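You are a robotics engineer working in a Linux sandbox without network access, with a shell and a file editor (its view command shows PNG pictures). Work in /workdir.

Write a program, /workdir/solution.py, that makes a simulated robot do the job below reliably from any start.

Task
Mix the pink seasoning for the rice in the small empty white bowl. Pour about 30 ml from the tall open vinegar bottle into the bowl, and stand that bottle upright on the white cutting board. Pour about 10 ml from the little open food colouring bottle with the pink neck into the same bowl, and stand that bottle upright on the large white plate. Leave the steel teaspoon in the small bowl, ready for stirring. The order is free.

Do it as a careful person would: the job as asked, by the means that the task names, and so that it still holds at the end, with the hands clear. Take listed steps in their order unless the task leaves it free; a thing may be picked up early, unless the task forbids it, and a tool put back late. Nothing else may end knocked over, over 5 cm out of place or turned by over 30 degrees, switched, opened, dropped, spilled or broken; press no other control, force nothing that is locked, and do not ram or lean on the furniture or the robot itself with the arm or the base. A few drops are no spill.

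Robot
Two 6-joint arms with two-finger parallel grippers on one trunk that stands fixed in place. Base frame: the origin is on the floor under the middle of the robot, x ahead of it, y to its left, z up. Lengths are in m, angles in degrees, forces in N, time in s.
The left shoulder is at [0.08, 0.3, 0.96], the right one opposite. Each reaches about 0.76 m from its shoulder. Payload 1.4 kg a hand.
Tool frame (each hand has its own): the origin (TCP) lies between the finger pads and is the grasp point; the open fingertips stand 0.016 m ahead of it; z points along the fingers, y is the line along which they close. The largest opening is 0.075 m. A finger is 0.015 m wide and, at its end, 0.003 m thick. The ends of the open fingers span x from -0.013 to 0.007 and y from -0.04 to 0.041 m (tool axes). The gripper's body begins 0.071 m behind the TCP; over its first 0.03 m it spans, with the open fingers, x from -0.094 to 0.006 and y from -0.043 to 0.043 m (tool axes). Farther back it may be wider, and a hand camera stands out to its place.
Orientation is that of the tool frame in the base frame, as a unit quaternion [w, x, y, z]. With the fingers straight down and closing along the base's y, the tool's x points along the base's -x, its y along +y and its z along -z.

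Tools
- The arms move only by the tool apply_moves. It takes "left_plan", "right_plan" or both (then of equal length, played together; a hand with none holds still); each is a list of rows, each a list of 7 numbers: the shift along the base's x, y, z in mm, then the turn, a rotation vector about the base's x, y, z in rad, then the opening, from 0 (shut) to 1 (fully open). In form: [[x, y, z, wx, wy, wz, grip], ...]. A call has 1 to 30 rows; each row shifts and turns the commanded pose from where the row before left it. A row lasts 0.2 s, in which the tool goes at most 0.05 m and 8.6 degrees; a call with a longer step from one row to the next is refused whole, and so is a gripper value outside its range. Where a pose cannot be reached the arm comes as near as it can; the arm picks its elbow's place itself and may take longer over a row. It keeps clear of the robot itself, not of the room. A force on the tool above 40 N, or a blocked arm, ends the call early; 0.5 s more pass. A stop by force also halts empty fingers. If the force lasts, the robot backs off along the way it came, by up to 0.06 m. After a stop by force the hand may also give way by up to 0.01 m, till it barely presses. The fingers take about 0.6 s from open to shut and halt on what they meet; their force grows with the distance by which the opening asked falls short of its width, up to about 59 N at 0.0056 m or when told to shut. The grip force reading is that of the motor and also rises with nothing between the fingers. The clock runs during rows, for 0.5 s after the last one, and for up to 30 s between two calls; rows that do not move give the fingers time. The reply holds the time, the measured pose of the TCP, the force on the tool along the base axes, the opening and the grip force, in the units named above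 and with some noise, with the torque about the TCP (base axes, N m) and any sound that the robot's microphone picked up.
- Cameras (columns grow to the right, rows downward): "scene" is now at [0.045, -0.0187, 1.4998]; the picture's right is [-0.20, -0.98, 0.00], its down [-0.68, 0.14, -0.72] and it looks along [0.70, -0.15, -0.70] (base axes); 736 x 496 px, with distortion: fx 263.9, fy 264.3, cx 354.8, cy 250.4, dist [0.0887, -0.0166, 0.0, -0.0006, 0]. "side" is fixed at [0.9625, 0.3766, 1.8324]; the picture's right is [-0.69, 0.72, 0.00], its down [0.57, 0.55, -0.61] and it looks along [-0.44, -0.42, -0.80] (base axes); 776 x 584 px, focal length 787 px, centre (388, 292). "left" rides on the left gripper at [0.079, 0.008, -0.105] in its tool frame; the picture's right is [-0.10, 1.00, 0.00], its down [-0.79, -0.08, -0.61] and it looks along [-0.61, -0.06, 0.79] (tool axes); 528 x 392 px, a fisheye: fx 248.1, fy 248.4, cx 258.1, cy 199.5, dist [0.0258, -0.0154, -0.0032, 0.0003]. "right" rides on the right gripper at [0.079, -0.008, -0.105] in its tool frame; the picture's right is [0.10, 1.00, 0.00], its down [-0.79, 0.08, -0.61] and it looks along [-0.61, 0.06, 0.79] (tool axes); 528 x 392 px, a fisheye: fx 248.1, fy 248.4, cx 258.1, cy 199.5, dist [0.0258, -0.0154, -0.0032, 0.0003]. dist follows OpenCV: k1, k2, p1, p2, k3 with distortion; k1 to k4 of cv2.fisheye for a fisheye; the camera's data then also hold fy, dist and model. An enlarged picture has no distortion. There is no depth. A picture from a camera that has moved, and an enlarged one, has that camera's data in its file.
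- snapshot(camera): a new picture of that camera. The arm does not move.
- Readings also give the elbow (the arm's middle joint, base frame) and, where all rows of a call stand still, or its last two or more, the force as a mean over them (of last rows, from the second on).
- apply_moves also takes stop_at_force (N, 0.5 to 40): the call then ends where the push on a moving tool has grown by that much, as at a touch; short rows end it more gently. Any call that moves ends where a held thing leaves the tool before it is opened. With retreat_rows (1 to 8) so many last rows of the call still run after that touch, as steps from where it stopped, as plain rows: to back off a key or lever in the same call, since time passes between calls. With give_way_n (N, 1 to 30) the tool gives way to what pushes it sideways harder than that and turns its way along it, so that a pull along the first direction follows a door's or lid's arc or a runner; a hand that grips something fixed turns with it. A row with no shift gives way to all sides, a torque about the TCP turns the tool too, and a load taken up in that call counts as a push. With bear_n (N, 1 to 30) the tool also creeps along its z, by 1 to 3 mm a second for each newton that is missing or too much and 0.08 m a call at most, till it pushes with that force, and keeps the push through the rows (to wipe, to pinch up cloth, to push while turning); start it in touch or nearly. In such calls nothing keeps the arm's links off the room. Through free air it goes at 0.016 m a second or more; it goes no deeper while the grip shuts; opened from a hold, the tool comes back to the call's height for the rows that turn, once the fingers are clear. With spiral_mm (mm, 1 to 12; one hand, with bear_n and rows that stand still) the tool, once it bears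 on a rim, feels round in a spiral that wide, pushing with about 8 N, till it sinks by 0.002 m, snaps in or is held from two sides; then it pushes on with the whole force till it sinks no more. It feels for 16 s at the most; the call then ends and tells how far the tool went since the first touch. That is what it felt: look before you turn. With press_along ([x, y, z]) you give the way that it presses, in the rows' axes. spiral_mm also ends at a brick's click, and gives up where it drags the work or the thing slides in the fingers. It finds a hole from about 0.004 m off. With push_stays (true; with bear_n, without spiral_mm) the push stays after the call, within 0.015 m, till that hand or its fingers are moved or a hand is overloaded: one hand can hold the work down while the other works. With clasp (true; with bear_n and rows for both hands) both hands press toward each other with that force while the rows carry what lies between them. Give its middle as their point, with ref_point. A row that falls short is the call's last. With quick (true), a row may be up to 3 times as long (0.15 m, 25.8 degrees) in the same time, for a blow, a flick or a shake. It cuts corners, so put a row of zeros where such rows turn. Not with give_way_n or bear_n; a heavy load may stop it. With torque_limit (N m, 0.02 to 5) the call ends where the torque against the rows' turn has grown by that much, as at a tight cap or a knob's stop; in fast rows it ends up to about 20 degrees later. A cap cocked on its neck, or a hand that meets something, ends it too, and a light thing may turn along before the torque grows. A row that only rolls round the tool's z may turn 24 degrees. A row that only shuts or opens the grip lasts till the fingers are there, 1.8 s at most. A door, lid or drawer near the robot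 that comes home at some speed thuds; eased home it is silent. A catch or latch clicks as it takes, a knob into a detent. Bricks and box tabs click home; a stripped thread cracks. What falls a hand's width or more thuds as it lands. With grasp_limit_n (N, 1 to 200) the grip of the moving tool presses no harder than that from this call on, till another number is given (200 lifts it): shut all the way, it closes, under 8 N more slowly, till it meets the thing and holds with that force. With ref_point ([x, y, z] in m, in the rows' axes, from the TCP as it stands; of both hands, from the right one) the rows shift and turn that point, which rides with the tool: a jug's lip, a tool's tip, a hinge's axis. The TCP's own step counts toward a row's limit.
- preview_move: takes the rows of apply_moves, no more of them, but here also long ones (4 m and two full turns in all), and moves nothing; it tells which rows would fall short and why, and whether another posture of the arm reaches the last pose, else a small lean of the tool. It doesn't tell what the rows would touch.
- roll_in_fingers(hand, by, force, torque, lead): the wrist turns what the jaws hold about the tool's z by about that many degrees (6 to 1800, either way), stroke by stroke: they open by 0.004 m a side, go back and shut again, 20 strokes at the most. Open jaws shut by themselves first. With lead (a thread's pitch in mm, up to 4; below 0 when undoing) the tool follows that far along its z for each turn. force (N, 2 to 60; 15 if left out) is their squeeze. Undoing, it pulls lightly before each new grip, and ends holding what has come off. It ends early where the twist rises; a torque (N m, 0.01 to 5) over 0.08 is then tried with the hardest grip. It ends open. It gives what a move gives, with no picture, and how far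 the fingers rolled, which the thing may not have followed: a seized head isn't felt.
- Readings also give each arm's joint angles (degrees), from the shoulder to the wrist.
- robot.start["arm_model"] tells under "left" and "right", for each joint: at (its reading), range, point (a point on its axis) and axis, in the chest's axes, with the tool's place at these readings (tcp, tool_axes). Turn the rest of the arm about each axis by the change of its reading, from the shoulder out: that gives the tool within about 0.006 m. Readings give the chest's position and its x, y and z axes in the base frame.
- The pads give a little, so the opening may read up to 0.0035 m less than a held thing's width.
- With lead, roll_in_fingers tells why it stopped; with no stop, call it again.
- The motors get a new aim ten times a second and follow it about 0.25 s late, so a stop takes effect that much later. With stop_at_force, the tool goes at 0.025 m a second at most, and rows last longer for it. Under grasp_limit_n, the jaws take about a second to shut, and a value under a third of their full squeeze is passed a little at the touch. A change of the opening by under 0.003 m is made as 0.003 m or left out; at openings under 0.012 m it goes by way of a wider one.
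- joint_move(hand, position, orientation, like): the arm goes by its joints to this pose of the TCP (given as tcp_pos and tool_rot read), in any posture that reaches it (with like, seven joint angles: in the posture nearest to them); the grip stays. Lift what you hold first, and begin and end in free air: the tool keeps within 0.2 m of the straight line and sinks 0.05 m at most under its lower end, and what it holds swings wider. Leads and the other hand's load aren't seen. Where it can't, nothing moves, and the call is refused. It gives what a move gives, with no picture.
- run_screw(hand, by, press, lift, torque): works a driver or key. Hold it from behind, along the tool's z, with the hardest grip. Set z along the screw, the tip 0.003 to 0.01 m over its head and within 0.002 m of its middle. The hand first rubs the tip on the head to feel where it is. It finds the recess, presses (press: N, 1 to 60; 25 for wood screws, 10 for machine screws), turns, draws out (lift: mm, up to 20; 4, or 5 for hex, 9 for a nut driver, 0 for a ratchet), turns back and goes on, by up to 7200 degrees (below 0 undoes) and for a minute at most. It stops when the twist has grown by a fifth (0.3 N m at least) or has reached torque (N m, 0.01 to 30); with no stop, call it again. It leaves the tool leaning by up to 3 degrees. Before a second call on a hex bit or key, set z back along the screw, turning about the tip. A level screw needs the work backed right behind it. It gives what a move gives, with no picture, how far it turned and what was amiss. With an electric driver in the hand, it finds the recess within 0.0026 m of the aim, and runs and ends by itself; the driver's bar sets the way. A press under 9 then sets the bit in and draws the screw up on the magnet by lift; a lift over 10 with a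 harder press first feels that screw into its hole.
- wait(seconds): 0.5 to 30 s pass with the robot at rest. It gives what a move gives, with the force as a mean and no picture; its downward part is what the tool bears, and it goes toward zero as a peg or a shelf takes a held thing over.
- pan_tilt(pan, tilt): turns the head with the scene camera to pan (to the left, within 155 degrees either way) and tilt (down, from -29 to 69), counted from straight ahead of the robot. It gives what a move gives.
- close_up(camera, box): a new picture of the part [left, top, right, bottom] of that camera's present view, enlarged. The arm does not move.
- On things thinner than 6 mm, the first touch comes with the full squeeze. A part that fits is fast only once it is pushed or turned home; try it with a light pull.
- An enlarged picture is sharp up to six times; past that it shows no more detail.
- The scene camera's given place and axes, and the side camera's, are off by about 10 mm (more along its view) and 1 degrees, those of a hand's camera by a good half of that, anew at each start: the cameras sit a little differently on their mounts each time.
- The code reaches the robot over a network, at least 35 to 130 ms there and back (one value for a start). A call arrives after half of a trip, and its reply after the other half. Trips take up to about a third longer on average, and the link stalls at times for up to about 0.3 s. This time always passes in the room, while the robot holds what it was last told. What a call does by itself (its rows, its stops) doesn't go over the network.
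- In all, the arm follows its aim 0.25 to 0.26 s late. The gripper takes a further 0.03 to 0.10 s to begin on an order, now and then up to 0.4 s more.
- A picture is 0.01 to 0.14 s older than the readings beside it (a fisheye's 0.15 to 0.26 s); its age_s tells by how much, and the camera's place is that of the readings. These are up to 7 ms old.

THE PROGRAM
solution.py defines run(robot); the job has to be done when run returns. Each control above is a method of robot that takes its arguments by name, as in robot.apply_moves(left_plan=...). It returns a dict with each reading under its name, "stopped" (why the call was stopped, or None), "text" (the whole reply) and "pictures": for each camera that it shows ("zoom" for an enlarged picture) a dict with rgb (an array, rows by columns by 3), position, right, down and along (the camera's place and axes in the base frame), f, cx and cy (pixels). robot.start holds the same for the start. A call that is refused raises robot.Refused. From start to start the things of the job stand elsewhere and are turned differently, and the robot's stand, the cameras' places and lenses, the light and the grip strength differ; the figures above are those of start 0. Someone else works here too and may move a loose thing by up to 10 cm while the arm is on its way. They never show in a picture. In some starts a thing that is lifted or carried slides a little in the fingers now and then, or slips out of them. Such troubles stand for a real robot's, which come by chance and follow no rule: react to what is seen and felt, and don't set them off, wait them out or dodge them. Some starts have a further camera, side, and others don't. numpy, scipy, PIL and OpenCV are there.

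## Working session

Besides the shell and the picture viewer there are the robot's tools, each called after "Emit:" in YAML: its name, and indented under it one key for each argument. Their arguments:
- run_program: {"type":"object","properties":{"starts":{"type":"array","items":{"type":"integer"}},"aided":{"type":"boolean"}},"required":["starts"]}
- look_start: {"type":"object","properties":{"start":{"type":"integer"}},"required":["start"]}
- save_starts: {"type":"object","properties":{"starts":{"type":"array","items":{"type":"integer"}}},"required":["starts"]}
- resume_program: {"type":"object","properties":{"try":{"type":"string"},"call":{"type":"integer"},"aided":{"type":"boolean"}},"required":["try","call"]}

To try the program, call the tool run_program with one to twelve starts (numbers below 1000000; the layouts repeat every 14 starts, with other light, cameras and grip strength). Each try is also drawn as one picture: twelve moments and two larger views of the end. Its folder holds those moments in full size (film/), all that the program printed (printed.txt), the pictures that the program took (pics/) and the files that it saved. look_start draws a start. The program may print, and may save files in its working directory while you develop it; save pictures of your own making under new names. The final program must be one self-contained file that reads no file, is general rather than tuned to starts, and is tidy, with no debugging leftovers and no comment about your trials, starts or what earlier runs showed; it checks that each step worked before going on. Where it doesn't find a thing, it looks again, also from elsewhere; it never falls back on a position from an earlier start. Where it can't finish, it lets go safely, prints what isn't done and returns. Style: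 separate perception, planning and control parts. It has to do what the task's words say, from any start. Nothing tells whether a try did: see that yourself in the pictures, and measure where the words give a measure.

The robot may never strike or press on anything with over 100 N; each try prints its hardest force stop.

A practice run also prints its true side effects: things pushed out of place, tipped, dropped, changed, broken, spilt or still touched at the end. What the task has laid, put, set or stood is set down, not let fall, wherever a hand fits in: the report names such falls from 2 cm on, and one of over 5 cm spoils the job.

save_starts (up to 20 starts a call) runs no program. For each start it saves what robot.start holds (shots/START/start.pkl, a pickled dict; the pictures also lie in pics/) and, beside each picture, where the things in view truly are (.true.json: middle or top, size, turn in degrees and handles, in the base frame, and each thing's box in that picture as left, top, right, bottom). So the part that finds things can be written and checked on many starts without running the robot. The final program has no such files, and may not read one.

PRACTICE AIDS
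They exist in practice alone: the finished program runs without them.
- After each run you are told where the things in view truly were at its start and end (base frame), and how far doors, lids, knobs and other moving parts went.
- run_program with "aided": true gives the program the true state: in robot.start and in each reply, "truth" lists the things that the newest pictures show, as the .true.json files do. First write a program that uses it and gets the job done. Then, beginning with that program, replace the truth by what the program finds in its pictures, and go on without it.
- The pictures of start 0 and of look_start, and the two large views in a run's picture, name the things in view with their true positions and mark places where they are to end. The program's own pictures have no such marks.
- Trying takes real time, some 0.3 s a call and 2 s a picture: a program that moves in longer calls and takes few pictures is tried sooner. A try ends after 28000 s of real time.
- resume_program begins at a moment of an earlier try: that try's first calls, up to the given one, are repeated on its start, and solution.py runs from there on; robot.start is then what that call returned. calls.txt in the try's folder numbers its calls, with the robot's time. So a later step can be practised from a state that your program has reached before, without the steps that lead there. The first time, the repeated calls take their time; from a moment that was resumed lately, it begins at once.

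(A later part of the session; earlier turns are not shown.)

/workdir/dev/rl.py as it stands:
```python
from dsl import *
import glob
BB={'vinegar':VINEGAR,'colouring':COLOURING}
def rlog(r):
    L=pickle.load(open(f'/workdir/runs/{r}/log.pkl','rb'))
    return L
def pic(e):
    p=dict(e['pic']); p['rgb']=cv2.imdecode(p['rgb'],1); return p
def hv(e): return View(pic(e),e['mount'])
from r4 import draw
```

```bash
cd /workdir && ls dev/parts && cat dev/parts/50_job.py
```

```text
00_head.py
10_geometry.py
20_perception.py
30_planning.py
40_control.py
50_job.py
# ======================================================================================
# The job
# ======================================================================================

MOST_TRIES, MOST_POURS = 12, 30


class Job:
    def __init__(self, robot):
        self.link = Link(robot)
        self.arms = {hand: Arm(self.link, hand) for hand in HANDS}
        self.cameras = {}
        self.scene = Scene(self.link)
        self.dosings = {name: Dosing(bottle) for name, bottle in BOTTLES.items()}
        self.finished = set()

    def run(self):
        try:
            self.persist(self.get_ready)
            for bottle in (COLOURING, VINEGAR):
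                self.persist(self.serve, bottle)
            self.persist(self.add_spoon)
            for bottle in (COLOURING, VINEGAR):
                if not self.scene.on_goal(bottle):
                    self.finished.remove(bottle.name)
                    self.persist(self.serve, bottle)
        except Exception as reason:  # whatever ends the job, nothing is left hanging in a hand
            print(f"Giving up: {reason!r}")
            self.let_go_of_everything()
        self.report()

    def persist(self, step, *arguments):
        """Repeats a step until it finds its work done."""
        for _ in range(MOST_TRIES):
            try:
                if step(*arguments):
                    return
            except Setback as setback:
                print(f"Trying again: {setback}")
        raise GiveUp(f"{step.__name__} did not work")

    def report(self):
        def tell(done, what):
            print(f"{'Done' if done else 'NOT done'}: {what}")

        for name, bottle in BOTTLES.items():
            dosing = self.dosings[name]
            tell(dosing.near_enough, f"{dosing.poured:.1f} of {bottle.dose:.0f} ml {name} poured")
            tell(name in self.finished, f"{name} bottle on the {bottle.goal}")
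        tell("spoon" in self.finished, "spoon in the bowl")

    # ---- getting about and looking ----

    def planner(self, arm):
        return Planner(arm.hand, arm.as_read, self.scene.for_hand(arm.hand), place(self.scene.wide.pose))

    def holder(self):
        return next((arm for arm in self.arms.values() if arm.load), None)

    def other(self, arm):
        return next(other for other in self.arms.values() if other is not arm)

    def go(self, arm, goal):
        corners = self.planner(arm).route(arm.aim, goal, max(arm.width(), 0.01), arm.load)
        arm.travel(corners, STEADY if arm.load else BRISK)

    def park(self):
        for arm in self.arms.values():
            if norm(place(arm.aim) - place(park_pose(arm.hand))) > 0.05:
                self.go(arm, park_pose(arm.hand))

    def get_ready(self):
        """Takes the hands out of the view, and calibrates their cameras on the fingertips."""
        for hand, arm in self.arms.items():
            arm.move(shift(z=max(COUNTER + 0.115 - arm.aim[2, 3], 0)) @ arm.aim, BRISK)
            arm.travel(joints_for(hand, np.array([arm.aim, park_pose(hand)]))[0], BRISK)
        for hand, arm in self.arms.items():
            camera = self.cameras[hand] = HandCamera(self.link, arm)
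            for aside in (0, 15, -15):
                arm.move(park_pose(hand) @ turn(X, aside))
                views, widths = [], []
                for width in (OPENING, 0.03):
                    arm.set_fingers(width)
                    self.link.wait(0.5)
                    views.append(camera.look_at_fingertips())
                    widths.append(arm.width())
                if camera.calibrate(views, widths):
                    break
        self.scene.turn_head(*HEAD_POSES[0])
        return True

    def survey(self, *needed):
        """Parks the arms and finds the things anew; the needed ones from elsewhere too, if it must."""
        self.park()
        held = self.holder().load.name if self.holder() else None
        names = [name for name in CLEAR if name != held]
        needed = [name for name in names if name in ("board", "plate", "bowl", *needed)]
        unseen = self.scene.update(self.scene.overview(), names)
        missing = [name for name in needed if name in unseen]
        if missing:
            for head in (*HEAD_POSES[1:], HEAD_POSES[0]):
                self.scene.turn_head(*head)
                missing = missing and self.scene.update(self.scene.overview(), missing)
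        if missing and not held and "board" in self.scene.things:
            missing = self.search_by_hand(missing)
        if missing:
            raise Setback(f"not found: {', '.join(missing)}")

    def search_by_hand(self, missing):
        for hand, arm in self.arms.items():
            for lookout in self.planner(arm).lookouts():
                if missing:
                    self.go(arm, lookout)
                    view = self.cameras[hand].room_view()[0]
                    view.pose = inv(self.scene.offset(hand)) @ view.pose
                    missing = self.scene.update(view, missing, area_round(lookout, 0.13))
            self.park()
        return missing

    # ---- bottles ----

    def serve(self, bottle):
        """Takes a bottle through one grip: pours its dose if that is still due, and stands it down."""
        self.survey(*BOTTLES)
        dosing, arm = self.dosings[bottle.name], self.holder()
        if arm and arm.load.name != bottle.name:
            self.put(arm)
            return False
        if not dosing.closed:
            self.scene.bowl_in_full_view()
            dosing.note(self.measure_pool(dosing))
        pours = not dosing.near_enough
        if not (arm or pours) and self.scene.on_goal(bottle):
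            dosing.closed = True
            self.finished.add(bottle.name)
            return True
        if not arm:
            planners = {hand: self.planner(arm) for hand, arm in self.arms.items()}
            errand = plan_errand(planners, bottle, pours)
            if not np.isfinite(errand.cost):
                return self.clear_away(VINEGAR if bottle is COLOURING else COLOURING, planners)
            arm = self.pick(errand)
            if pours and not errand.pours:
                self.put(arm, taker=self.other(arm))
                return False
        if pours:
            self.dose(arm, bottle, dosing)
        self.put(arm, taker=None if dosing.near_enough else arm)
        return False

    def clear_away(self, bottle, planners):
        """Stands a bottle that is in the way on its goal."""
        errand = plan_errand(planners, bottle, to_pour=False)
        if not np.isfinite(errand.cost) or self.scene.on_goal(bottle):
            raise Setback("no grip can be reached")
        self.put(self.pick(errand))
        return False

    def pick(self, errand):
        """Comes in on a bottle, correcting the aim by the hand's camera, and lifts it."""
        arm, load, stand = self.arms[errand.hand], errand.load, errand.stand
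        bottle, camera = BOTTLES[load.name], self.cameras[errand.hand]
        arm.set_fingers(load.opening, grasp_limit_n=200)
        self.go(arm, load.tool_for(stand_off(stand, STATIONS[0])))
        try:
            for distance in STATIONS:
                arm.move(load.tool_for(stand_off(stand, distance)), STEADY if distance else GENTLE)
                arm.settle()
                stand = self.sight(arm, bottle, stand, first=distance == STATIONS[0])
            arm.move(load.tool_for(stand), GENTLE)
            load.hold = centred(inv(arm.pose()) @ stand, bottle)
            arm.set_fingers(0, grasp_limit_n=bottle.squeeze)
            self.link.wait(0.5)
            if abs(arm.width() - load.width) > 0.006:
                raise Setback(f"the fingers have missed the {bottle.name} bottle")
            arm.load = load
            arm.bear(bottle.weight)
            arm.move(shift(z=HOVER) @ arm.aim, GENTLE)
            arm.settle()
            load.hold = camera.bottle(bottle, load.hold, held=True)
        except Setback:
            if arm.holds():
                arm.lower_to_touch(load.tool_for(stand))
                arm.unload()
            self.let_go(arm, load, stand)
            raise
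        if not is_secure(load.hold, bottle):
            self.set_down(arm, stand)
            raise Setback(f"the {bottle.name} bottle has slid in the fingers")
        return arm

    def sight(self, arm, bottle, stand, first):
        """Where a standing bottle is for this hand. It also shows how the hand is truly turned."""
        seen = self.cameras[arm.hand].bottle(bottle, inv(arm.pose()) @ stand, False, 0.045 if first else 0.02)
        if not first and apart(arm.pose() @ seen @ shift(z=bottle.stripes[1]), stand) > 0.018:
            raise Setback(f"the {bottle.name} bottle has been moved")
        arm.learn(place(seen), stand[2, 3], seen[:3, 2])
        found = shift(*place(arm.pose() @ seen)) @ turn(Z, heading(stand[:3, 0]))
        self.scene.agree(arm.hand, bottle.name, found)
        return found

    def check_hold(self, arm):
        """Looks at how a bottle sits in the fingers. Tells whether it has slipped, and goes by the new hold."""
        load, bottle = arm.load, BOTTLES[arm.load.name]
        if not arm.holds():
            raise Setback(f"the {load.name} bottle has slipped out of the fingers")
        try:
            hold = self.cameras[arm.hand].bottle(bottle, load.hold, held=True)
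        except Setback:
            load.secure = False
            return False
        slid, turned = slip_between(load.hold, hold)
        load.secure = is_secure(hold, bottle)
        if slid < 0.003 and turned < 1.2:
            return False
        load.hold = hold
        return True

    def dose(self, arm, bottle, dosing):
        """Pours in short goes and measures the pool after each. Ends early if it needs a new grip."""
        load, planner, pour = arm.load, self.planner(arm), None
        for _ in range(MOST_POURS):
            if dosing.on_target or not load.secure:
                return
            if dosing.angles[arm.hand] > POUR_END + 5:
                raise GiveUp(f"no more {bottle.name} comes out")
            if pour and np.isfinite(planner.pour_cost(pour, load)):
                self.tip(arm, pour, dosing.angles[arm.hand])
                dosing.advance(arm.hand, dosing.note(self.measure_pool(dosing)))
            else:
                cost, pour = planner.pour(bottle, load)
                if not np.isfinite(cost):
                    return
                self.scene.check_unmoved("bowl")
                self.go(arm, load.tool_for(pour.pose(POUR_REST)))
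                dosing.note(self.measure_pool(dosing))
                self.tip(arm, pour, POUR_READY)
                dosing.back_off(arm.hand, 3.5)
            if self.check_hold(arm):
                dosing.back_off(arm.hand, 0.7)

    @staticmethod
    def tip(arm, pour, angle):
        """Tips the bottle over the bowl to the angle for a moment, and back to rest."""
        def sweep(start, end, pace):
            return paced(lambda t: arm.load.tool_for(pour.pose(start + (end - start) * t)), pace)

        try:
            arm.follow(np.concatenate([sweep(POUR_REST, angle - 5, (0.08, 14)), sweep(angle - 5, angle, (0.03, 5))]))
            arm.trim()
        finally:
            arm.follow(sweep(min(tilt(arm.aim @ arm.load.hold), angle), POUR_REST, (0.10, 20)))

    def measure_pool(self, dosing):
        """The bowl's content. After a change or a doubtful look, it lets the liquid settle and looks again."""
        known = (dosing.before or 0) + dosing.poured
        for look in range(4):
            volume = self.scene.pool()
            if volume is not None and (abs(volume - known) < 1 or look and volume > 0.7 * known - 6):
                return volume
            self.link.wait(1.5)
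        raise Setback("the pool in the bowl is not in clear view")

    def put(self, arm, taker=None):
        """Stands the bottle on its goal, or on the counter for an arm to take it up again."""
        load, planner = arm.load, self.planner(arm)
        bottle = BOTTLES[load.name]
        for next_arm in (taker, None if taker else self.other(arm)):
            cost, stand = (planner.put_for(self.planner(next_arm), bottle, load) if next_arm
                           else planner.put(bottle, load))
            if np.isfinite(cost):
                break
        else:
            raise Setback(f"no place for the {bottle.name} bottle can be reached")
        self.go(arm, load.tool_for(shift(z=HOVER) @ stand))
        arm.settle()
        if not next_arm:
            self.scene.check_unmoved(bottle.goal)
        if self.check_hold(arm):
            return self.put(arm, taker)
        self.set_down(arm, stand)

    def set_down(self, arm, stand):
        """Lowers the bottle until it stands, and lets go only if it is upright."""
        load = arm.load
        for _ in range(3):
            if not arm.lower_to_touch(load.tool_for(stand)):
                raise Setback(f"the {load.name} bottle meets no ground")
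            arm.unload()
            self.check_hold(arm)
            if tilt(arm.pose() @ load.hold) < 6:
                break
            arm.move(load.tool_for(shift(z=0.01) @ stand), GENTLE, weight=BOTTLES[load.name].weight)
            arm.settle()
        self.scene.things[load.name] = inv(self.scene.offset(arm.hand)) @ stand
        self.let_go(arm, load, stand)

    @staticmethod
    def let_go(arm, load, stand):
        """Opens the fingers and draws the hand back from a standing bottle."""
        arm.load = None
        arm.set_fingers(load.opening, grasp_limit_n=200)
        away = place(stand_off(stand, STATIONS[0])) - place(stand)
        still_to_go = 1 - min(apart(arm.aim, load.tool_for(stand)) / norm(away[:2]), 1)
        arm.move(shift(*away * still_to_go) @ arm.aim, weight=0.0)

    # ---- spoon ----

    def add_spoon(self):
        arm = self.holder()
        self.survey()
        if not (arm and arm.holds()):
            if self.scene.spoon_in_bowl():
                self.finished.add("spoon")
                return True
            self.survey("spoon")
            arm = self.take_spoon()
        self.lay_spoon(arm)
        return False

    def take_spoon(self):
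        options = [(*self.planner(arm).take_spoon(), arm) for arm in self.arms.values()]
        cost, load, arm = min(options, key=lambda option: option[0])
        if not np.isfinite(cost):
            raise Setback("no grip on the spoon can be reached")
        planner = self.planner(arm)
        spoon, lookouts = planner.things["spoon"], planner.spoon_lookouts(load, self.cameras[arm.hand].wide)
        arm.set_fingers(load.opening, grasp_limit_n=200)
        self.go(arm, spoon @ lookouts[0])
        try:
            for _ in range(2):  # the first touch tells the counter's height, which sharpens the second look
                spoon = self.sight_spoon(arm, spoon, lookouts)
                arm.move(shift(z=0.03) @ load.tool_for(spoon))
                arm.settle()
                if not arm.lower_to_touch(load.tool_for(spoon)):
                    raise Setback("the fingertips meet no counter")
                tips = place(shift(-0.003, np.array([-0.5, 0.5]) * arm.width(), 0.016))
                lowest = tips[carry(arm.pose(), tips)[:, 2].argmin()]
                if abs(carry(arm.pose(), lowest[None])[0, 2] - COUNTER) > 0.03:
                    raise Setback("the fingertips have met something else than the counter")
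                arm.learn(lowest, COUNTER)
            arm.set_fingers(0)
            self.link.wait(0.5)
            load.hold, arm.load = inv(arm.pose()) @ spoon, load
        finally:
            arm.move(shift(z=SPOON_HOVER) @ load.tool_for(spoon), GENTLE)
        if not arm.holds():
            raise Setback("the fingers have missed the spoon")
        return arm

    def sight_spoon(self, arm, expected, lookouts):
        for lookout in lookouts:
            arm.move(expected @ lookout)
            arm.settle()
            spoon = self.cameras[arm.hand].spoon(expected)
            if spoon is not None:
                self.scene.agree(arm.hand, "spoon", spoon)
                return spoon
        raise Setback("the spoon is not where it was")

    def lay_spoon(self, arm):
        cost, pose = self.planner(arm).lay(arm.load)
        if not np.isfinite(cost):
            raise Setback("the bowl cannot be reached with the spoon")
        self.bring_spoon(arm, pose)
        self.scene.check_unmoved("bowl")
        self.release_spoon(arm, pose)

    def bring_spoon(self, arm, pose):
        self.go(arm, shift(z=SPOON_HOVER) @ arm.load.tool_for(pose))
        arm.settle()

    def release_spoon(self, arm, pose):
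        if not arm.holds():
            raise Setback("the spoon has slipped out of the fingers")
        arm.move(shift(z=0.02) @ arm.load.tool_for(pose))
        arm.settle()
        arm.move(shift(z=-0.002) @ arm.load.tool_for(pose), GENTLE)
        arm.load = None
        self.scene.things["spoon"] = inv(self.scene.offset(arm.hand)) @ pose
        arm.set_fingers(0.024)
        arm.move(shift(z=SPOON_HOVER) @ arm.aim, GENTLE)

    # ---- when the job cannot be finished ----

    def let_go_of_everything(self):
        """Puts what is held back on the counter, and takes the hands away."""
        for _ in range(3):
            try:
                arm = self.holder()
                if arm and arm.holds():
                    self.put_back(arm)
                return self.park()
            except Exception as trouble:
                print(f"While letting go: {trouble!r}")

    def put_back(self, arm):
        if arm.load.name in BOTTLES:
            self.put(arm, taker=arm)
        else:
            pose = self.planner(arm).things["spoon"]
            self.bring_spoon(arm, pose)
            self.release_spoon(arm, pose)


def run(robot):
    Job(robot).run()
```

```bash
cd /workdir && cat dev/d10.py; echo ------; cat dev/dbg.py; echo -----; cat dev/build.py; echo ----; cat dev/ed.py; ls runs | tail -30; ls runs/034_start244; head -c 1500 runs/034_start244/calls.txt
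```

```text
from rl import *
import json
from PIL import Image
def P(f):
    p=json.load(open(f[:-3]+'json')); p['rgb']=np.array(Image.open(f).convert('RGB')); return p
def bowlpics(r):
    F=[f for f in sorted(glob.glob(f'/workdir/runs/{r}/pics/*zoom.png'))]
    out=[]
    for f in F:
        j=json.load(open(f[:-3]+'json'))
        if abs(j['position'][2]-1.5)<.05 and j['f']>1900: out.append(f)
    return out
if __name__=='__main__':
  ims=[];lab=[]
  for r in sys.argv[1:]:
    F=bowlpics(r); v=View(P(F[0])); s,b=find_outline(v,'bowl',WORK_AREA); s,eb=refit_outline(v,'bowl',b,free=True); row=[]
    for f in F:
        v=View(P(f)); s,b=refit_outline(v,'bowl',eb); vol=pool_volume(v,b) if s>.3 else None
        row.append((f,s,vol))
    print(r,' '.join(f"{f[-12:-9]}:{'-' if vol is None else round(vol,1)}({s:.1f})" for f,s,vol in row))
    ok=[x for x in row if x[2]]
    pick=[[x for x in ok if x[2]<11.5][-1],[x for x in ok if x[2]<30][-1],*[x for x in ok if x[1]>.85 and x[2]>30][-5:-3]]
    for f,s,vol in pick: ims.append(f); lab.append(f'{r[-3:]} {f[-12:-9]} {vol:.1f}')
  mont(ims,'../view/a.png',4,.45,lab)
------
# ---- debugging layer ----
import pickle, io, sys as _sys, traceback
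NAMES={'vinegar':'rice vinegar bottle','colouring':'food colouring bottle','bowl':'small rice bowl','spoon':'teaspoon'}
_LOG=[]; _TXT=[]; _T={}; _J=[]
def say(*a): _TXT.append('%.0f '%_J[0].link.readings['time']+' '.join(str(x) for x in a) if _J else str(a))
def _tru(n):
    t=_T.get(NAMES.get(n)); return t and (t['centre'],t['tilt'])
_call=Link.call
def call(s,name,**a):
    r=_call(s,name,**a)
    for t in r.get('truth',[]): _T[t['name']+('_top' if 'top' in t else '')]=t
    if 'out of reach' in r.get('text',''): say('REACH',r['text'].split('out of reach')[1][:130].replace(chr(10),' '))
    if r.get('stopped'): say('STOPPED',r['stopped'])
    if r.get('pictures') and name in('snapshot','close_up'):
        f=_sys._getframe(1); st=[]
        while f and len(st)<6: st.append(f.f_code.co_name); f=f.f_back
        p=dict(list(r['pictures'].values())[0]); p['rgb']=cv2.imencode('.png',np.asarray(p['rgb']))[1]
        _LOG.append(dict(name=name,stack=st,args=a,state={k:v for k,v in s.readings.items() if k not in('pictures','text','arm_model','truth')},T=dict(_T),pic=p,n=_N[0]))
    _N[0]+=1
    return r
_N=[0]; Link.call=call
def _wrap(owner,name,show):
    f=getattr(owner,name) if owner else globals()[name]
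    def g(*a,**k):
        r=f(*a,**k)
        try:
            o=show(r,*a,**k)
            if o is not None: say(f'[{_N[0]} p{len(_LOG)-1}]',name,o)
        except Exception as e: say('dbg',name,repr(e))
        return r
    g.__name__=name
    if owner: setattr(owner,name,g)
    else: globals()[name]=g
def _d(a,b):
    m,w=step_between(np.eye(4),inv(a)@b); return f'{(m*1000).round(0)} {np.degrees(w).round(1)}'
def _fb(r,view,bottle,expected,held):
    _LOG[-1].update(mount=view.pose,expected=expected,held=held,B=bottle.name,res=r); g=shift(z=bottle.stripes[1])
    return f'{bottle.name[:3]} {held} {r[0]:.2f} {_d(expected@g,r[1]@g)} {_tru(bottle.name)}'
_wrap(None,'find_bottle',_fb)
def _fs(r,view,area,hidden,turns=None):
    _LOG[-1].update(pose=view.pose,res=r); return f'{r[0]:.2f} {place(r[1]@shift(.07)).round(3)} {heading(r[1][:3,0]):.0f} {_tru("spoon")}'
_wrap(None,'find_spoon',_fs)
def _pv(r,view,bowl): _LOG[-1].update(bowl=bowl,res=r); return f'{r}'
_wrap(None,'pool_volume',_pv)
_wrap(None,'refit_outline',lambda r,v,n,p,free=False:f'{n} {r[0]:.2f} {_d(p,r[1])}')
_wrap(Planner,'spoon_lookouts',lambda r,p,l,c:f'{[place(x@l.hold).round(3) for x in r]}')
_wrap(None,'pool_covered',lambda r,*a:f'{r:.2f}')
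_wrap(None,'camera_mount',lambda r,v,w,n:r is not None and _d(n,r))
_wrap(None,'plan_errand',lambda r,*a,**k:f'{r.hand} {r.cost:.2f} {r.pours} {place(inv(r.load.hold)).round(3)}')
_wrap(Scene,'update',lambda r,s,v,names,*a:f'unseen {r} '+' '.join(f'{n[:3]}{place(s.things[n])[:2].round(3)}' for n in names if n in s.things))
_wrap(Scene,'agree',lambda r,s,h,n,p:f'{h} {(place(s.offsets[h])*1000).round(0)} rise {_J[0].arms[h].rise*1000:.0f} skew {_d(np.eye(4),_J[0].arms[h].skew)}')
_wrap(Arm,'lower_to_touch',lambda r,a,g:f'{r} {((place(a.pose())-place(g))*1000).round(0)}')
_wrap(Planner,'pour',lambda r,*a:f'{r[0]:.2f} toward {r[1].toward} twist {r[1].twist} above {r[1].above} aside {r[1].aside}' if _sys._getframe(2).f_code.co_name=='dose' else None)
_wrap(Planner,'take_spoon',lambda r,p:f'{p.hand} {r[0]:.2f} {r[1] and (place(inv(r[1].hold)).round(3),r[1].opening)}')
_wrap(Job,'check_hold',lambda r,*a:f'{r} secure {a[1].load.secure} {place(inv(a[1].load.hold)).round(3)} {tilt(a[1].load.hold)-90:.1f}' if r or not a[1].load.secure else None)
for _n in('pick','put','take_spoon','lay_spoon'): _wrap(Job,_n,lambda r,j,*a,**k:f"w {[round(x.width(),4) for x in j.arms.values()]}")
_PUL=[]
def _trim(r,a):
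    _PUL.append(tilt(a.pose()@a.load.hold)); return f"tilt aim {tilt(a.aim@a.load.hold):.2f} read {_PUL[-1]:.2f} err {((place(a.pose())-place(a.aim))*1000).round(0)} F {a.link.readings[a.hand+'_force']}"
_wrap(Arm,'trim',_trim)
_DOS={}
def _adv(r,d,h,g):
    _DOS.setdefault(d.bottle.name[:3],[]).append(f'{_PUL[-1]:.1f}:{d.poured:.1f}' if abs(d.poured)>.6 else '.')
    return f'{d.poured:.1f} next {d.angles[h]:.2f}'
_wrap(Dosing,'advance',_adv)
_res=Arm.go_on_from_here
def resume(a):
    say('RESUME','aim-pose',_d(a.aim,a.pose()),'aimq',joints_for(a.hand,a.aim)[0].round(0),a.link.readings[a.hand+'_joint angles'],'w',a.width(),a.weight,place(a.pose()).round(3)); _res(a)
Arm.go_on_from_here=resume
_print=print
def print(*a):
    say('PRINT',*a)
    if not a[0].startswith('Done'): _print(*a)
def run(robot):
    np.set_printoptions(precision=4,suppress=True)
    for t in robot.start.get('truth',[]): _T[t['name']+('_top' if 'top' in t else '')]=t
    j=Job(robot); _J.append(j)
    try: j.run()
    except Exception: say(traceback.format_exc()); raise
    finally:
        for k,v in _DOS.items(): _print(k,*v,f'= {[d.poured for n,d in j.dosings.items() if n[:3]==k][0]:.1f}')
        open('dbg.txt','w').write('\n'.join(_TXT)+'\n'); pickle.dump(_LOG,open('log.pkl','wb'))
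-----
import glob,sys
def source(extra=()):
    s='\n\n\n'.join(open(f).read().strip('\n') for f in sorted(glob.glob('/workdir/dev/parts/*.py')))
    return s.rstrip()+'\n'+''.join('\n'+open('/workdir/dev/'+e).read() for e in extra)
def load():
    s=source()
    if open('/workdir/dev/sol.py').read()!=s: open('/workdir/dev/sol.py','w').write(s)
    import importlib,sol; return importlib.reload(sol)
if __name__=='__main__': open('/workdir/solution.py','w').write(source(sys.argv[1:]))
----
def sub(f,a,b):
    f={'h':'parts/00_head.py','g':'parts/10_geometry.py','v':'parts/20_perception.py','p':'parts/30_planning.py','c':'parts/40_control.py','j':'parts/50_job.py'}.get(f,f)
    f='/workdir/dev/'+f; s=open(f).read(); assert s.count(a)>=1,(f,a); open(f,'w').write(s.replace(a,b))
import re
def between(f,a,b,new):
    f={'h':'parts/00_head.py','g':'parts/10_geometry.py','v':'parts/20_perception.py','p':'parts/30_planning.py','c':'parts/40_control.py','j':'parts/50_job.py'}.get(f,f)
    f='/workdir/dev/'+f; s=open(f).read(); i=s.index(a); j=s.index(b,i) if b else len(s); open(f,'w').write(s[:i]+new+s[j:])
030_start222
030_start223
030_start224
031_start217
032_start219
032_start222
033_start227
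033_start228
033_start229
033_start230
033_start231
033_start232
033_start233
033_start234
033_start235
033_start236
033_start237
033_start238
034_start225
034_start226
034_start239
034_start240
034_start241
034_start242
034_start243
034_start244
034_start245
034_start246
034_start247
034_start248
calls.txt
film
film.png
pics
printed.txt
solution.py
1 0.8 s apply_moves
2 4.9 s apply_moves
3 6.9 s apply_moves
4 11.2 s apply_moves
5 11.3 s snapshot
6 12.2 s apply_moves
7 13.2 s apply_moves
8 14.4 s wait
9 14.5 s close_up
10 16.0 s apply_moves
11 17.1 s wait
12 17.2 s close_up
13 17.4 s snapshot
14 18.3 s apply_moves
15 19.4 s apply_moves
16 20.5 s wait
17 20.6 s close_up
18 21.9 s apply_moves
19 23.0 s wait
20 23.2 s close_up
21 24.4 s pan_tilt
22 24.6 s snapshot
23 24.7 s close_up
24 24.9 s close_up
25 29.9 s close_up
26 30.1 s close_up
27 32.4 s apply_moves
28 36.9 s apply_moves
29 37.8 s apply_moves
30 38.8 s apply_moves
31 39.0 s close_up
32 39.9 s close_up
33 40.0 s close_up
34 41.4 s apply_moves
35 42.5 s apply_moves
36 42.6 s close_up
37 45.1 s apply_moves
38 45.2 s close_up
39 48.7 s apply_moves
40 49.7 s apply_moves
41 49.9 s close_up
42 51.8 s apply_moves
43 54.1 s apply_moves
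44 55.3 s wait
45 56.7 s apply_moves
46 58.8 s apply_moves
47 59.8 s apply_moves
48 60.0 s close_up
49 60.6 s close_up
50 67.1 s apply_moves
51 67.3 s close_up
52 70.3 s apply_moves
53 72.2 s apply_moves
54 72.3 s close_up
55 77.0 s apply_moves
56 79.4 s apply_moves
57 79.5 s close_up
58 79.7 s close_up
59 84.5 s apply_moves
60 87.2 s apply_moves
61 87.3 s close_up
62 87.5 s close_up
63 92.4 s apply_moves
64 95.0 s apply_moves
65 95.2 s close_up
66 97.3 s wait
67 97.5 s close_up
68 97.7 s close_up
69 103.0 s apply_moves
70 105.8 s apply_moves
71 106.0 s close_up
72 108.1 s wait
73 108.2 s close_up
74 108.4 s close_up
75 113.7 s apply_moves
```

```bash
cd /workdir && cat dev/parts/30_planning.py
```

```text
# ======================================================================================
# Planning
# ======================================================================================

HEADINGS = np.arange(-180, 180, 7.5)
APPROACH_SLOPE = 32          # the hand comes down on a bottle this steeply
STATIONS = (0.13, 0.11, 0.06, 0.0)  # where it stops and looks on the way in
HOVER = 0.03                 # a held bottle starts and ends its travel this high
POUR_REST, POUR_READY = 60, 70  # tilts of a bottle: drawn back, and with the lip in its place
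POUR_FIRST, POUR_END = 82, 95   # tilts between which a part-filled bottle begins to run
EXTRA_CARRY = 2.0            # cost of standing a bottle down and taking it up once more
SPOON_HOVER = 0.06


@dataclass
class Load:
    """A thing in the hand, with its pose in the tool frame."""
    name: str
    hold: np.ndarray
    width: float
    opening: float  # how far the fingers open to take or leave it
    cost: float = 0.0
    secure: bool = True

    def tool_for(self, pose):
        return pose @ inv(self.hold)


@dataclass
class Pour:
    """A way to tip a bottle about its lip. Its fields may be arrays of candidates."""
    bottle: Bottle
    bowl: np.ndarray
    toward: float   # heading of the mouth
    twist: float    # 0 with the hand on top of the bottle
    above: float    # height of the lip over the rim
    dx: float       # the lip's offset from the middle of the bowl
    dy: float
    aside: tuple = (0, 0, 0)  # how far it draws back between pours

    def lip(self):
        return (shift(*place(self.bowl)) @ shift(self.dx, self.dy) @ turn(Z, self.toward)
                @ shift(-0.004, 0, BOWL_RIM + self.above))

    def pose(self, angle):
        lift = self.bottle.height * np.maximum(np.cos(np.radians(angle)) - 0.17, 0)
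        back = np.clip((POUR_READY - angle) / (POUR_READY - POUR_REST), 0, 1)
        return (shift(*(back * part for part in self.aside)) @ self.lip() @ shift(z=lift) @ turn(Y, angle)
                @ shift(-self.bottle.mouth, 0, -self.bottle.height) @ turn(Z, self.twist))


def bottle_loads(bottle):
    return [Load(bottle.name, inv(shift(beyond, 0, height) @ turn(Y, pitch) @ LEVEL_TOOL),
                 2 * bottle.radius, min(2 * bottle.radius + 0.028, OPENING), cost)
            for beyond, height, pitch, cost in bottle.grips]


def centred(hold, bottle):
    """The pose that a bottle takes when the fingers shut on it."""
    middle = hold @ shift(z=bottle.stripes[1])
    axis = middle[:3, 2]
    return stepped(middle, [0, -middle[1, 3], 0], np.cross(axis, axis * [1, 0, 1])) @ shift(z=-bottle.stripes[1])


def slip_between(a, b):
    """How far a thing has slid (m) and turned (degrees) in the fingers from one hold to another."""
    return norm(place(inv(a)) - place(inv(b))), tilt(inv(a) @ b)


def is_secure(hold, bottle):
    """Tells whether the fingers are well round the bottle, neither at its edge nor too deep."""
    beyond, _, height = place(inv(hold))
    pitch = tilt(hold) - 90
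    return (-0.014 < beyond < 0.017 and abs(height - bottle.grips[0][1]) < 0.016 + 0.05 * bottle.height
            and abs(pitch - bottle.grips[0][2]) < 20)


def stand_off(stand, distance):
    """The frame of a standing bottle, drawn back along the way that the hand comes in."""
    slope = np.radians(APPROACH_SLOPE)
    return stand @ shift(-np.cos(slope) * distance, 0, np.sin(slope) * distance)


def park_pose(hand):
    outward = turn(Z, 60 if hand == "left" else -60)
    return shift(*SHOULDER[hand]) @ outward @ shift(0.38, 0, 0.22) @ turn(Y, 12) @ LEVEL_TOOL


def cheapest(cost):
    index = np.unravel_index(np.argmin(cost), cost.shape)
    return cost[index], index


@dataclass
class Planner:
    """Chooses poses and routes for one hand among the things."""
    hand: str
    as_read: Callable  # from the hand's true poses to those that its joints have to take
    things: dict
    eye: np.ndarray    # where the scene camera is

    def without(self, *names):
        return replace(self, things={name: pose for name, pose in self.things.items() if name not in names})

    # ---- costs ----

    def arm_balls(self, joints, opening):
        parts = (FOREARM_BALLS, WRIST_BALLS, hand_balls(opening))
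        centres = [carry(pose, balls[:, :3]) for pose, balls in zip(links(self.hand, joints), parts)]
        return np.concatenate(centres, -2), np.concatenate(parts)[:, 3]

    def gap_to_things(self, centres, radii):
        x, y, z = np.moveaxis(centres.astype(np.float32), -1, 0)
        gap = np.full(x.shape, np.inf, np.float32)
        for name in self.things.keys() & BULK.keys():
            for along, height, ring, thickness in BULK[name]:
                cx, cy, cz = place(self.things[name] @ shift(along, 0, height)).tolist()
                out = np.sqrt((x - cx) ** 2 + (y - cy) ** 2) - ring
                np.minimum(gap, np.sqrt(out ** 2 + (z - cz) ** 2) - thickness, out=gap)
        return (gap - radii).min(-1)

    def gap_to_counter(self, centres, radii):
        ground = COUNTER + BOARD_TOP * on_board(self.things["board"], centres, -0.01)
        return (centres[..., 2] - ground - radii).min(-1)

    @staticmethod
    def load_balls(load, tools):
        balls = np.array([(x, 0, z, thickness) for x, z, _, thickness in BULK[load.name]])
        return carry(tools @ load.hold, balls[:, :3]), balls[:, 3]

    @staticmethod
    def tightness(gap, scale, least=0.0):
        return np.where(gap > least, 3 * np.exp(-np.maximum(gap, 0) / scale), np.inf)

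    def cost(self, tools, opening, load=None, low_tips=False):
        """Cost of ways (..., step, 4, 4): it grows near obstacles and joint limits."""
        joints, room = joints_for(self.hand, tools)
        room_as_read = joints_for(self.hand, self.as_read(tools))[1].min(-1)
        cost = self.tightness(room.min(-1), 7, least=2)
        cost[...] = (cost + 3 * np.exp(-np.maximum(room_as_read, -20) / 7)) / 2
        able = np.isfinite(cost)
        if able.any():
            centres, radii = self.arm_balls(joints[able], opening)
            gap = self.gap_to_things(centres, radii)
            if load:
                gap = np.minimum(gap, self.gap_to_things(*self.load_balls(load, tools[able])))
            solid = radii > (0.0085 if low_tips else 0)
            under = self.gap_to_counter(centres[..., solid, :], radii[solid])
            cost[able] += (self.tightness(gap.min(-1), 0.012, least=0.002)
                           + self.tightness(under.min(-1), 0.006))
        return cost

    # ---- bottles ----

    def stands(self, load, spots):
        """Poses (spot, heading) in which the hand takes or leaves a bottle, and their costs."""
        stands = shift(*np.transpose(spots))[:, None] @ turn(Z, HEADINGS)
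        free = self.without(load.name)
        way_in = stand_off(stands[..., None, :, :], np.array([0, 0.03, 0.06, 0.095, STATIONS[0]]))
        way_up = shift(z=HOVER) @ stands[..., None, :, :]
        cost = free.cost(load.tool_for(np.concatenate([way_in, way_up], -3)), load.opening)
        aslant = (HEADINGS - heading(spots - SHOULDER[self.hand])[:, None] + 180) % 360 - 180
        return stands, cost + 0.3 * (aslant / 60) ** 2

    def pick(self, load):
        stands, cost = self.stands(load, place(self.things[load.name])[None])
        cost, index = cheapest(cost)
        return cost + load.cost, stands[index]

    def goal_spots(self, bottle):
        """Spots on the bottle's board or plate, and what each costs for being off the middle."""
        if bottle.goal == "board":
            x, y = grid(np.arange(-0.09, 0.091, 0.01), np.arange(-0.14, 0.141, 0.02))
            to_edge, top = (BOARD_SIZE / 2 - np.abs(np.c_[x, y])).min(-1), BOARD_TOP
        else:
            x, y = grid(*[np.arange(-0.032, 0.033, 0.008)] * 2)
            to_edge, top = PLATE_FLAT - np.hypot(x, y), PLATE_TOP
        spots = carry(self.things[bottle.goal], np.stack([x, y, top + 0 * x], -1))
        cost = 3 * self.tightness(to_edge - bottle.radius, 0.012, least=0.01) + (np.hypot(x, y) / 0.12) ** 2
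        return spots[np.isfinite(cost)], cost[np.isfinite(cost)]

    def put(self, bottle, load):
        spots, edge = self.goal_spots(bottle)
        stands, cost = self.stands(load, spots)
        crowd = self.without(bottle.name, bottle.goal).gap_to_things(spots[:, None], bottle.radius)
        cost, index = cheapest(cost + (edge + self.tightness(crowd, 0.012, least=0.015))[:, None])
        return cost, stands[index]

    def put_for(self, other, bottle, load):
        """A free spot on the counter from which the other planner's hand can take the bottle up."""
        x, y = grid(np.arange(0.43, 0.65, 0.03), np.arange(-0.2, 0.3, 0.03))
        spots = np.stack([x, y, COUNTER + 0 * x], -1)
        gap = self.without(bottle.name).gap_to_things(spots[:, None] + [0, 0, 0.01], bottle.radius)
        free = (gap > 0.025) & ~on_board(self.things["board"], spots, -bottle.radius - 0.02)
        for name, radius in (("plate", PLATE_RADIUS), ("bowl", BOWL_RADIUS)):
            free &= apart(shift(x, y), self.things[name]) > radius + bottle.radius + 0.025
        if not free.any():
            return np.inf, None
        stands, cost = self.stands(load, spots[free])
        onward = other.stands(bottle_loads(bottle)[0], spots[free])[1].min(-1)
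        cost, index = cheapest(cost + onward[:, None])
        return cost, stands[index]

    def pour_cost(self, pour, load):
        angles = np.array([POUR_REST, 65, POUR_READY, 80, 88, POUR_END])
        return self.without(load.name).cost(load.tool_for(pour.pose(angles)), load.width, load)

    def pour(self, bottle, load):
        """A pour that keeps the hand off the bowl and the stream, and the pool in sight."""
        toward, twist, above, nearer = grid(HEADINGS, np.arange(-70, 71, 10),
                                            (0.03, 0.038, 0.046, 0.056), (0, 0.015))
        dx, dy, _ = circle(nearer, 0, heading(SHOULDER[self.hand] - place(self.things["bowl"]))).T
        choices = toward, twist, above, dx, dy
        pours = Pour(bottle, self.things["bowl"], *(values[:, None] for values in choices))
        cost = self.pour_cost(pours, load)
        able = np.flatnonzero(np.isfinite(cost))
        cost[able] += self.tightness(self.gap_to_stream(bottle, load, twist[able]), 0.004, least=0.006)
        cost[able] += self.pool_hidden(load.tool_for(pours.pose(POUR_REST)[able, 0]), load) ** 2
        cost += 40 * (above - 0.03) + 50 * nearer + (twist / 70) ** 4
        cost, index = cheapest(cost)
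        pour = Pour(bottle, self.things["bowl"], *(values[index] for values in choices))
        return cost, replace(pour, aside=self.drawn_back(pour, load))

    @staticmethod
    def gap_to_stream(bottle, load, twist):
        """How far beside the stream the edge of the lower finger passes the bottle's mouth."""
        edge = carry(inv(load.hold), FINGER_EDGE)
        beyond_axis = np.interp(bottle.height, edge[:, 2], edge[:, 0])
        angle = np.radians(np.abs(twist))
        return bottle.radius * np.cos(angle) - beyond_axis * np.sin(angle)

    def drawn_back(self, pour, load):
        """How far the bottle draws back between pours, to leave the pool in full view."""
        asides = np.array(grid(*[np.arange(-0.06, 0.061, 0.015)] * 2, (0, 0.02, 0.04)))
        pours = replace(pour, aside=asides[..., None])
        cost = self.pour_cost(pours, load) + 200 * (asides ** 2).sum(0)
        cost += 6 * self.pool_hidden(load.tool_for(pours.pose(POUR_REST)[:, 0]), load)
        return asides[:, np.argmin(cost)]

    def pool_hidden(self, tools, load):
        """The part of the pool's edge that arm and bottle hide from the scene camera."""
        arm = self.arm_balls(joints_for(self.hand, tools)[0], load.width)
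        held = self.load_balls(load, tools)
        centres, radii = np.concatenate([arm[0], held[0]], -2), np.concatenate([arm[1], held[1]])
        bowl = place(self.things["bowl"])
        sights = bowl + circle(0.038, 0.017, heading(bowl - self.eye) + np.arange(-110, 111, 10)) - self.eye
        offsets = centres - self.eye
        along = offsets @ (sights / norm(sights, axis=-1, keepdims=True)).T
        aside = (offsets ** 2).sum(-1, keepdims=True) - along ** 2
        return (aside < (radii[:, None] + 0.004) ** 2).any(-2).mean(-1)

    # ---- spoon ----

    def lay(self, load):
        """The spoon's pose in the bowl: scoop on the floor, handle just over the rim."""
        toward, slope, roll = grid(HEADINGS, (41, 46, 52, 58), np.arange(-45, 46, 15))
        poses = (shift(*place(self.things["bowl"])) @ turn(Z, toward) @ shift(-0.014, 0, BOWL_FLOOR + 0.004)
                 @ turn(Y, -slope) @ turn(X, roll) @ shift(z=-0.008))
        tools = load.tool_for(shift(z=np.array([0, 0.03, SPOON_HOVER])) @ poses[:, None])
        cost = self.without("spoon").cost(tools, 0.02) + (slope - 40) * 0.04 + (roll / 40) ** 2
        cost, index = cheapest(cost)
        return cost, poses[index]

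    def take_spoon(self):
        """A grip on the handle, fingertips on the counter, with which the spoon can be laid."""
        options = []
        for along, toward, pitch in zip(*grid((0.072, 0.095, 0.112), (0, 180), np.arange(46, 111, 8))):
            lean = np.arange(-30, 31, 6)
            grips = (shift(along) @ turn(X, lean) @ turn(Z, toward) @ turn(Y, pitch) @ LEVEL_TOOL
                     @ shift(z=-0.016))
            tools = shift(z=np.array([0, 0.03, SPOON_HOVER])) @ (self.things["spoon"] @ grips)[:, None]
            for opening, narrow in ((0.036, 0), (0.024, 1.5)):
                cost, index = cheapest(self.without("spoon").cost(tools, opening, low_tips=True) + (lean / 12) ** 2)
                cost += narrow + ((pitch - 80) / 50) ** 2 + ((along - 0.095) / 0.018) ** 2
                options.append((cost, Load("spoon", inv(grips[index]), 0.008, opening)))
        best = np.inf, None
        for cost, load in sorted(options, key=lambda option: option[0]):
            if cost < best[0]:
                best = min(best, (cost + self.lay(load)[0], load), key=lambda option: option[0])
        return best

    def spoon_lookouts(self, load, camera):
        """Poses near the grip, in the spoon's frame, from which the hand's camera sees the whole spoon.

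        The shiny handle may look like the counter from one of them, and stand out from the next.
        """
        along, up = np.arange(-0.06, 0.061, 0.01), np.array([[0.085], [0.11], [SPOON_HOVER], [0.135]])
        poses = load.tool_for(shift(along, 0, up))
        ends = carry(inv(poses), place(shift(np.array([-0.02, SPOON_LENGTH + 0.02]))))
        cut_off = ~camera.shows(camera.pixels(ends)).all(-1)
        cost = self.without("spoon").cost((self.things["spoon"] @ poses)[:, :, None], load.opening, low_tips=True)
        cost += 6 * cut_off + 300 * along ** 2
        return [poses[k, cost[k].argmin()] for k in range(len(up)) if np.isfinite(cost[k].min())]

    def lookouts(self):
        """Poses from which the hand's camera looks down on the counter, the easiest first."""
        x, y = grid((0.46, 0.58), np.arange(-0.3, 0.31, 0.15))
        toward, pitch, height = grid(HEADINGS, (75, 90), (0.12, 0.17))
        tools = (shift(x, y, COUNTER)[:, None] @ turn(Z, toward) @ shift(0.03, 0, height)
                 @ turn(Y, pitch) @ LEVEL_TOOL)
        cost = self.cost(tools[:, :, None], OPENING)
        return [tools[k, cost[k].argmin()] for k in np.argsort(cost.min(1)) if cost[k].min() < 2]

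    # ---- travel ----

    def route(self, start, goal, opening, load=None):
        """Joint angles from start to goal, by way of poses above, nearer the shoulder or beside them."""
        for asides in (((0,), (0,)), ((0,), (-0.1, 0.1)), ((-0.1, 0.1), (0,)), ((-0.1, 0.1), (-0.1, 0.1))):
            cost, corners = self.best_route((start, goal), asides, opening, load)
            if np.isfinite(cost):
                return corners
        raise Setback(f"no free way for the {self.hand} arm")

    def best_route(self, poses, asides, opening, load):
        ends, vias = [], []
        for end, aside in zip(poses, asides):
            back, aside, up = grid((0, 0.08, 0.16), aside, (0, 0.04, 0.08, 0.13, 0.19))
            detours = carry(turn(Z, heading(place(end) - SHOULDER[self.hand])), place(shift(-back, aside, up)))
            joints, room = joints_for(self.hand, np.concatenate([[end], shift(*detours.T) @ end]))
            ends.append(joints[0])
            vias.append(joints[room > min(room[0], 3) - 1e-6])
        first, second = grid(range(len(vias[0])), range(len(vias[1])))
        corners = np.stack(np.broadcast_arrays(ends[0], vias[0][first], vias[1][second], ends[1]), 1)
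        legs = [corners[:, [k]] + (corners[:, [k + 1]] - corners[:, [k]]) * np.linspace(0, 1, count)[:, None]
                for k, count in enumerate((6, 24, 6))]
        joints = np.concatenate(legs, 1)
        free = self.without(load.name) if load else self
        centres, radii = free.arm_balls(joints, opening)
        tools = links(self.hand, joints)[2]
        gap = np.minimum(free.gap_to_things(centres, radii), free.gap_to_counter(centres, radii))
        cost = np.abs(np.diff(corners, axis=1)).max(-1).sum(-1) / 100
        if load:
            held = self.load_balls(load, tools)
            gap = np.minimum(gap, np.minimum(free.gap_to_things(*held), free.gap_to_counter(*held)))
            cost += np.maximum(tilt(tools @ load.hold).max(-1) - POUR_REST - 5, 0) * 0.3 * (load.name in BOTTLES)
        least = min(gap[0, 0], gap[0, -1], 0.008) - 0.004
        cost += 3 * self.tightness(gap.min(-1), 0.015, least) + 6 * np.exp(-np.maximum(gap, 0) / 0.02).mean(-1)
        cost, index = cheapest(cost)
        return cost, corners[index]


@dataclass
class Errand:
    """One grip on a bottle: which hand takes it, how, and whether that hand is to pour."""
    cost: float
    hand: str
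    load: Load
    stand: np.ndarray
    pours: bool


def plan_errand(planners, bottle, to_pour):
    """The next grip on a bottle. Where one hand cannot do all, it passes the bottle on."""
    options = []
    for hand, planner in planners.items():
        for load in bottle_loads(bottle):
            rest = min(planner.put(bottle, load)[0], 2 * EXTRA_CARRY if to_pour else np.inf)
            rest += planner.pour(bottle, load)[0] if to_pour else 0
            options.append((hand, load, *planner.pick(load), rest))
    errands = []
    for hand, load, cost, stand, rest in options:
        passed_on = 2 * EXTRA_CARRY + min(option[-1] for option in options if option[0] != hand)
        errands.append(Errand(cost + min(rest, passed_on), hand, load, stand, to_pour and rest <= passed_on))
    return min(errands, key=lambda errand: errand.cost)


class Dosing:
    """Keeps count of what a bottle has given, and chooses the tilt of each short pour."""

    def __init__(self, bottle):
        self.bottle, self.before, self.poured = bottle, None, 0.0
        self.closed = False  # once it is, what the bowl gains is not from this bottle
        self.angles = dict.fromkeys(HANDS, POUR_FIRST)  # the hands do not feel a tilt alike

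    @property
    def on_target(self):
        return self.poured > 0.93 * self.bottle.dose

    @property
    def near_enough(self):
        """Too little is missing to take the bottle up again."""
        return self.poured > 0.85 * self.bottle.dose

    def note(self, volume):
        """Takes in the bowl's content, and gives how much it has gained."""
        self.before = volume if self.before is None else self.before
        gain, self.poured = volume - self.before - self.poured, volume - self.before
        return max(gain, 0)

    def advance(self, hand, gain):
        """Sets the next tilt from what the last pour has yielded."""
        bottle = self.bottle
        wanted = np.clip(0.6 * (bottle.dose - self.poured), 0.12 * bottle.dose, 0.3 * bottle.dose)
        self.angles[hand] += (gain + (wanted - gain) / bottle.drains) / bottle.per_degree

    def back_off(self, hand, degrees):
        """The tilt is no longer sure by this much."""
        self.angles[hand] = max(self.angles[hand] - degrees, POUR_FIRST)
```

```bash
cd /workdir && cat dev/parts/40_control.py
```

```text
# ======================================================================================
# Control
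# ======================================================================================

ROW_TIME, ROW_SHIFT, ROW_TURN, MOST_ROWS = 0.2, 0.047, np.radians(8.0), 30
JOINT_STIFFNESS = np.array([80, 80, 80, 12, 12, 12])  # N m / rad
BRISK, STEADY, GENTLE = (0.20, 36), (0.13, 24), (0.05, 10)  # m/s and degrees/s


class Link:
    """The robot's controls, and its latest readings."""

    def __init__(self, robot):
        self.robot, self.readings = robot, dict(robot.start)

    def call(self, name, **arguments):
        try:
            reply = getattr(self.robot, name)(**arguments)
        except self.robot.Refused as refusal:
            raise Setback(f"{name} was refused: {refusal}") from refusal
        self.readings.update(reply)
        return reply

    def wait(self, seconds):
        self.call("wait", seconds=seconds)

    def snapshot(self, camera):
        return self.call("snapshot", camera=camera)["pictures"][camera]

    def close_up(self, camera, box):
        return self.call("close_up", camera=camera, box=box)["pictures"]["zoom"]


def paced(way, pace):
    """One pose for each row along way(t), t from 0 to 1, starting and ending softly."""
    t = np.linspace(0, 1, 61)
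    poses = way(t)
    steps = [step_between(a, b) for a, b in zip(poses, poses[1:])]
    seconds = np.cumsum([0] + [max(norm(move) / pace[0], np.degrees(norm(spin)) / pace[1], 1e-6)
                               for move, spin in steps])
    ramp = min(0.6, seconds[-1])
    rows = int(np.ceil((seconds[-1] + ramp) / ROW_TIME))
    middle = (np.arange(rows) + 0.5) / rows * (seconds[-1] + ramp)
    done = np.cumsum(np.minimum(np.minimum(middle, middle[::-1]) / ramp, 1))
    return way(np.interp(done / done[-1] * seconds[-1], seconds, t))


def straight(start, goal):
    move, spin = step_between(start, goal)
    return lambda t: np.array([stepped(start, move * part, spin * part) for part in t])


class Arm:
    """Moves one hand. It makes up for the sag of the soft joints and for a skewed wrist reading."""

    def __init__(self, link, hand):
        self.link, self.hand = link, hand
        self.skew, self.rise = np.eye(4), 0.0  # how the hand is truly turned and raised from its reading
        self.bias = np.zeros((2, 3))           # shift and turn that make up for friction
        self.aim = self.command = self.reading()
        self.grip = min(self.width() / OPENING, 1.0)
        self.load, self.weight = None, 0.0

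    def reading(self):
        w, x, y, z = self.link.readings[f"{self.hand}_tool_rot"]
        pose = shift(*self.link.readings[f"{self.hand}_tcp_pos"])
        pose[:3, :3] = Rotation.from_quat([x, y, z, w]).as_matrix()
        return pose

    def pose(self):
        return shift(z=self.rise) @ self.reading() @ self.skew

    def width(self):
        return self.link.readings[f"{self.hand}_width"]

    def holds(self):
        """Tells whether the load is still between the fingers, and forgets it if not."""
        if self.load and self.width() < (0.0008 if self.load.name == "spoon" else 0.7 * self.load.width):
            self.load, self.weight = None, 0.0
        return self.load is not None

    def learn(self, point, height, up=None):
        """Takes in the true height of a point, and which way is truly up; both in the tool frame."""
        before = self.pose()
        if up is not None:
            self.skew = self.skew @ stepped(np.eye(4), np.zeros(3), np.cross(up, before[2, :3]))
        self.rise += height - place(self.pose() @ shift(*point))[2]
        self.aim = self.aim @ inv(before) @ self.pose()

    def as_read(self, poses):
        """What the readings tell when the hand is truly at these poses."""
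        return shift(z=-self.rise) @ poses @ inv(self.skew)

    def commands(self, poses, weights):
        """What to ask of the arm so that it comes to these poses under the load's weight."""
        poses = np.array([stepped(pose, *self.bias) for pose in self.as_read(poses)])
        joints = joints_for(self.hand, poses)[0]
        moved = links(self.hand, joints[:, None] + 0.01 * np.eye(7, 6))[2]
        levers = (moved[:, :6, 2, 3] - moved[:, 6:, 2, 3]) / np.radians(0.01)
        sag = np.degrees(levers * weights[:, None] / JOINT_STIFFNESS)
        return within_reach(self.hand, links(self.hand, joints + sag)[2])

    def send(self, poses, weight, **options):
        """Plays the poses, one a row, while the weight borne changes to the one given. Tells what stopped it."""
        rows = []
        for command in self.commands(poses, np.linspace(self.weight, weight, len(poses) + 1)[1:]):
            move, spin = step_between(self.command, command)
            parts = int(max(norm(move) / ROW_SHIFT, norm(spin) / ROW_TURN)) + 1
            rows += [[*(move * 1000 / parts).tolist(), *(spin / parts).tolist(), self.grip]] * parts
            self.command = command
        self.aim, self.weight = poses[-1], weight
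        for first in range(0, len(rows), MOST_ROWS):
            plan = {f"{self.hand}_plan": rows[first:first + MOST_ROWS]}
            stopped = self.link.call("apply_moves", **plan, **options)["stopped"]
            if stopped:
                self.command = self.reading()
                return stopped
        return None

    def follow(self, poses, weight=None, **options):
        """Goes through the poses, and breaks off the step if the hand does not arrive."""
        stopped = self.send(poses, self.weight if weight is None else weight, **options)
        if stopped:
            self.recover()
            raise Setback(f"the {self.hand} arm has {stopped}")
        move, spin = step_between(self.aim, self.pose())
        if norm(move) > 0.04 or norm(spin) > np.radians(12):
            self.go_on_from_here()
            raise Setback(f"the {self.hand} arm did not reach its aim")

    def recover(self):
        """After a stop it is unknown how much of a load the arm bears, until it has lifted it clear."""
        self.bias = np.zeros((2, 3))
        if self.holds() and self.weight:
            self.send(paced(straight(self.pose(), shift(z=0.015) @ self.pose()), GENTLE), self.weight)
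        self.go_on_from_here()

    def go_on_from_here(self):
        self.aim, self.bias = self.pose(), np.zeros((2, 3))
        self.command = self.commands(self.aim[None], np.array([self.weight]))[0]

    def move(self, goal, pace=STEADY, **options):
        self.follow(paced(straight(self.aim, goal), pace), **options)

    def travel(self, corners, pace):
        def way(t):
            joints = [np.interp(t, np.linspace(0, 1, len(corners)), column) for column in corners.T]
            return links(self.hand, np.stack(joints, -1))[2]
        self.follow(paced(way, pace))

    def settle(self):
        """Takes out what friction leaves between the hand and its aim. For free air only."""
        for _ in range(2):
            move, spin = step_between(self.aim, self.pose())
            if norm(move) < 0.003 and norm(spin) < np.radians(1):
                return
            self.bias -= 0.85 * np.array([move, spin])
            self.follow(np.array([self.aim] * 2))

    def trim(self):
        """Makes up in the moves to come for how far friction has left the hand beside its aim."""
        move = place(self.pose()) - place(self.aim)
        if norm(move) > 0.003:
            self.bias[0] -= 0.85 * move

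    def set_fingers(self, width, **options):
        self.grip = float(np.clip(width / OPENING, 0, 1))
        self.follow(np.array([self.aim] * 2), **options)

    def bear(self, weight):
        self.follow(np.array([self.aim] * 4), weight=weight)

    def unload(self):
        """After a touch: stops pressing, and lets the ground bear what is held."""
        pressed = self.pose()[2, 3] - self.aim[2, 3]
        self.move(shift(z=pressed - 0.004) @ self.aim, (0.015, 10), weight=0.0)

    def lower_to_touch(self, goal):
        """Sinks to the goal and on, until something holds the hand up. Tells whether it did."""
        self.move(shift(z=-0.004) @ goal, GENTLE)
        for _ in range(8):
            if self.pose()[2, 3] - self.aim[2, 3] > 0.011:
                return True
            self.follow(np.array([shift(z=-0.002) @ self.aim, shift(z=-0.004) @ self.aim]))
        return False
```

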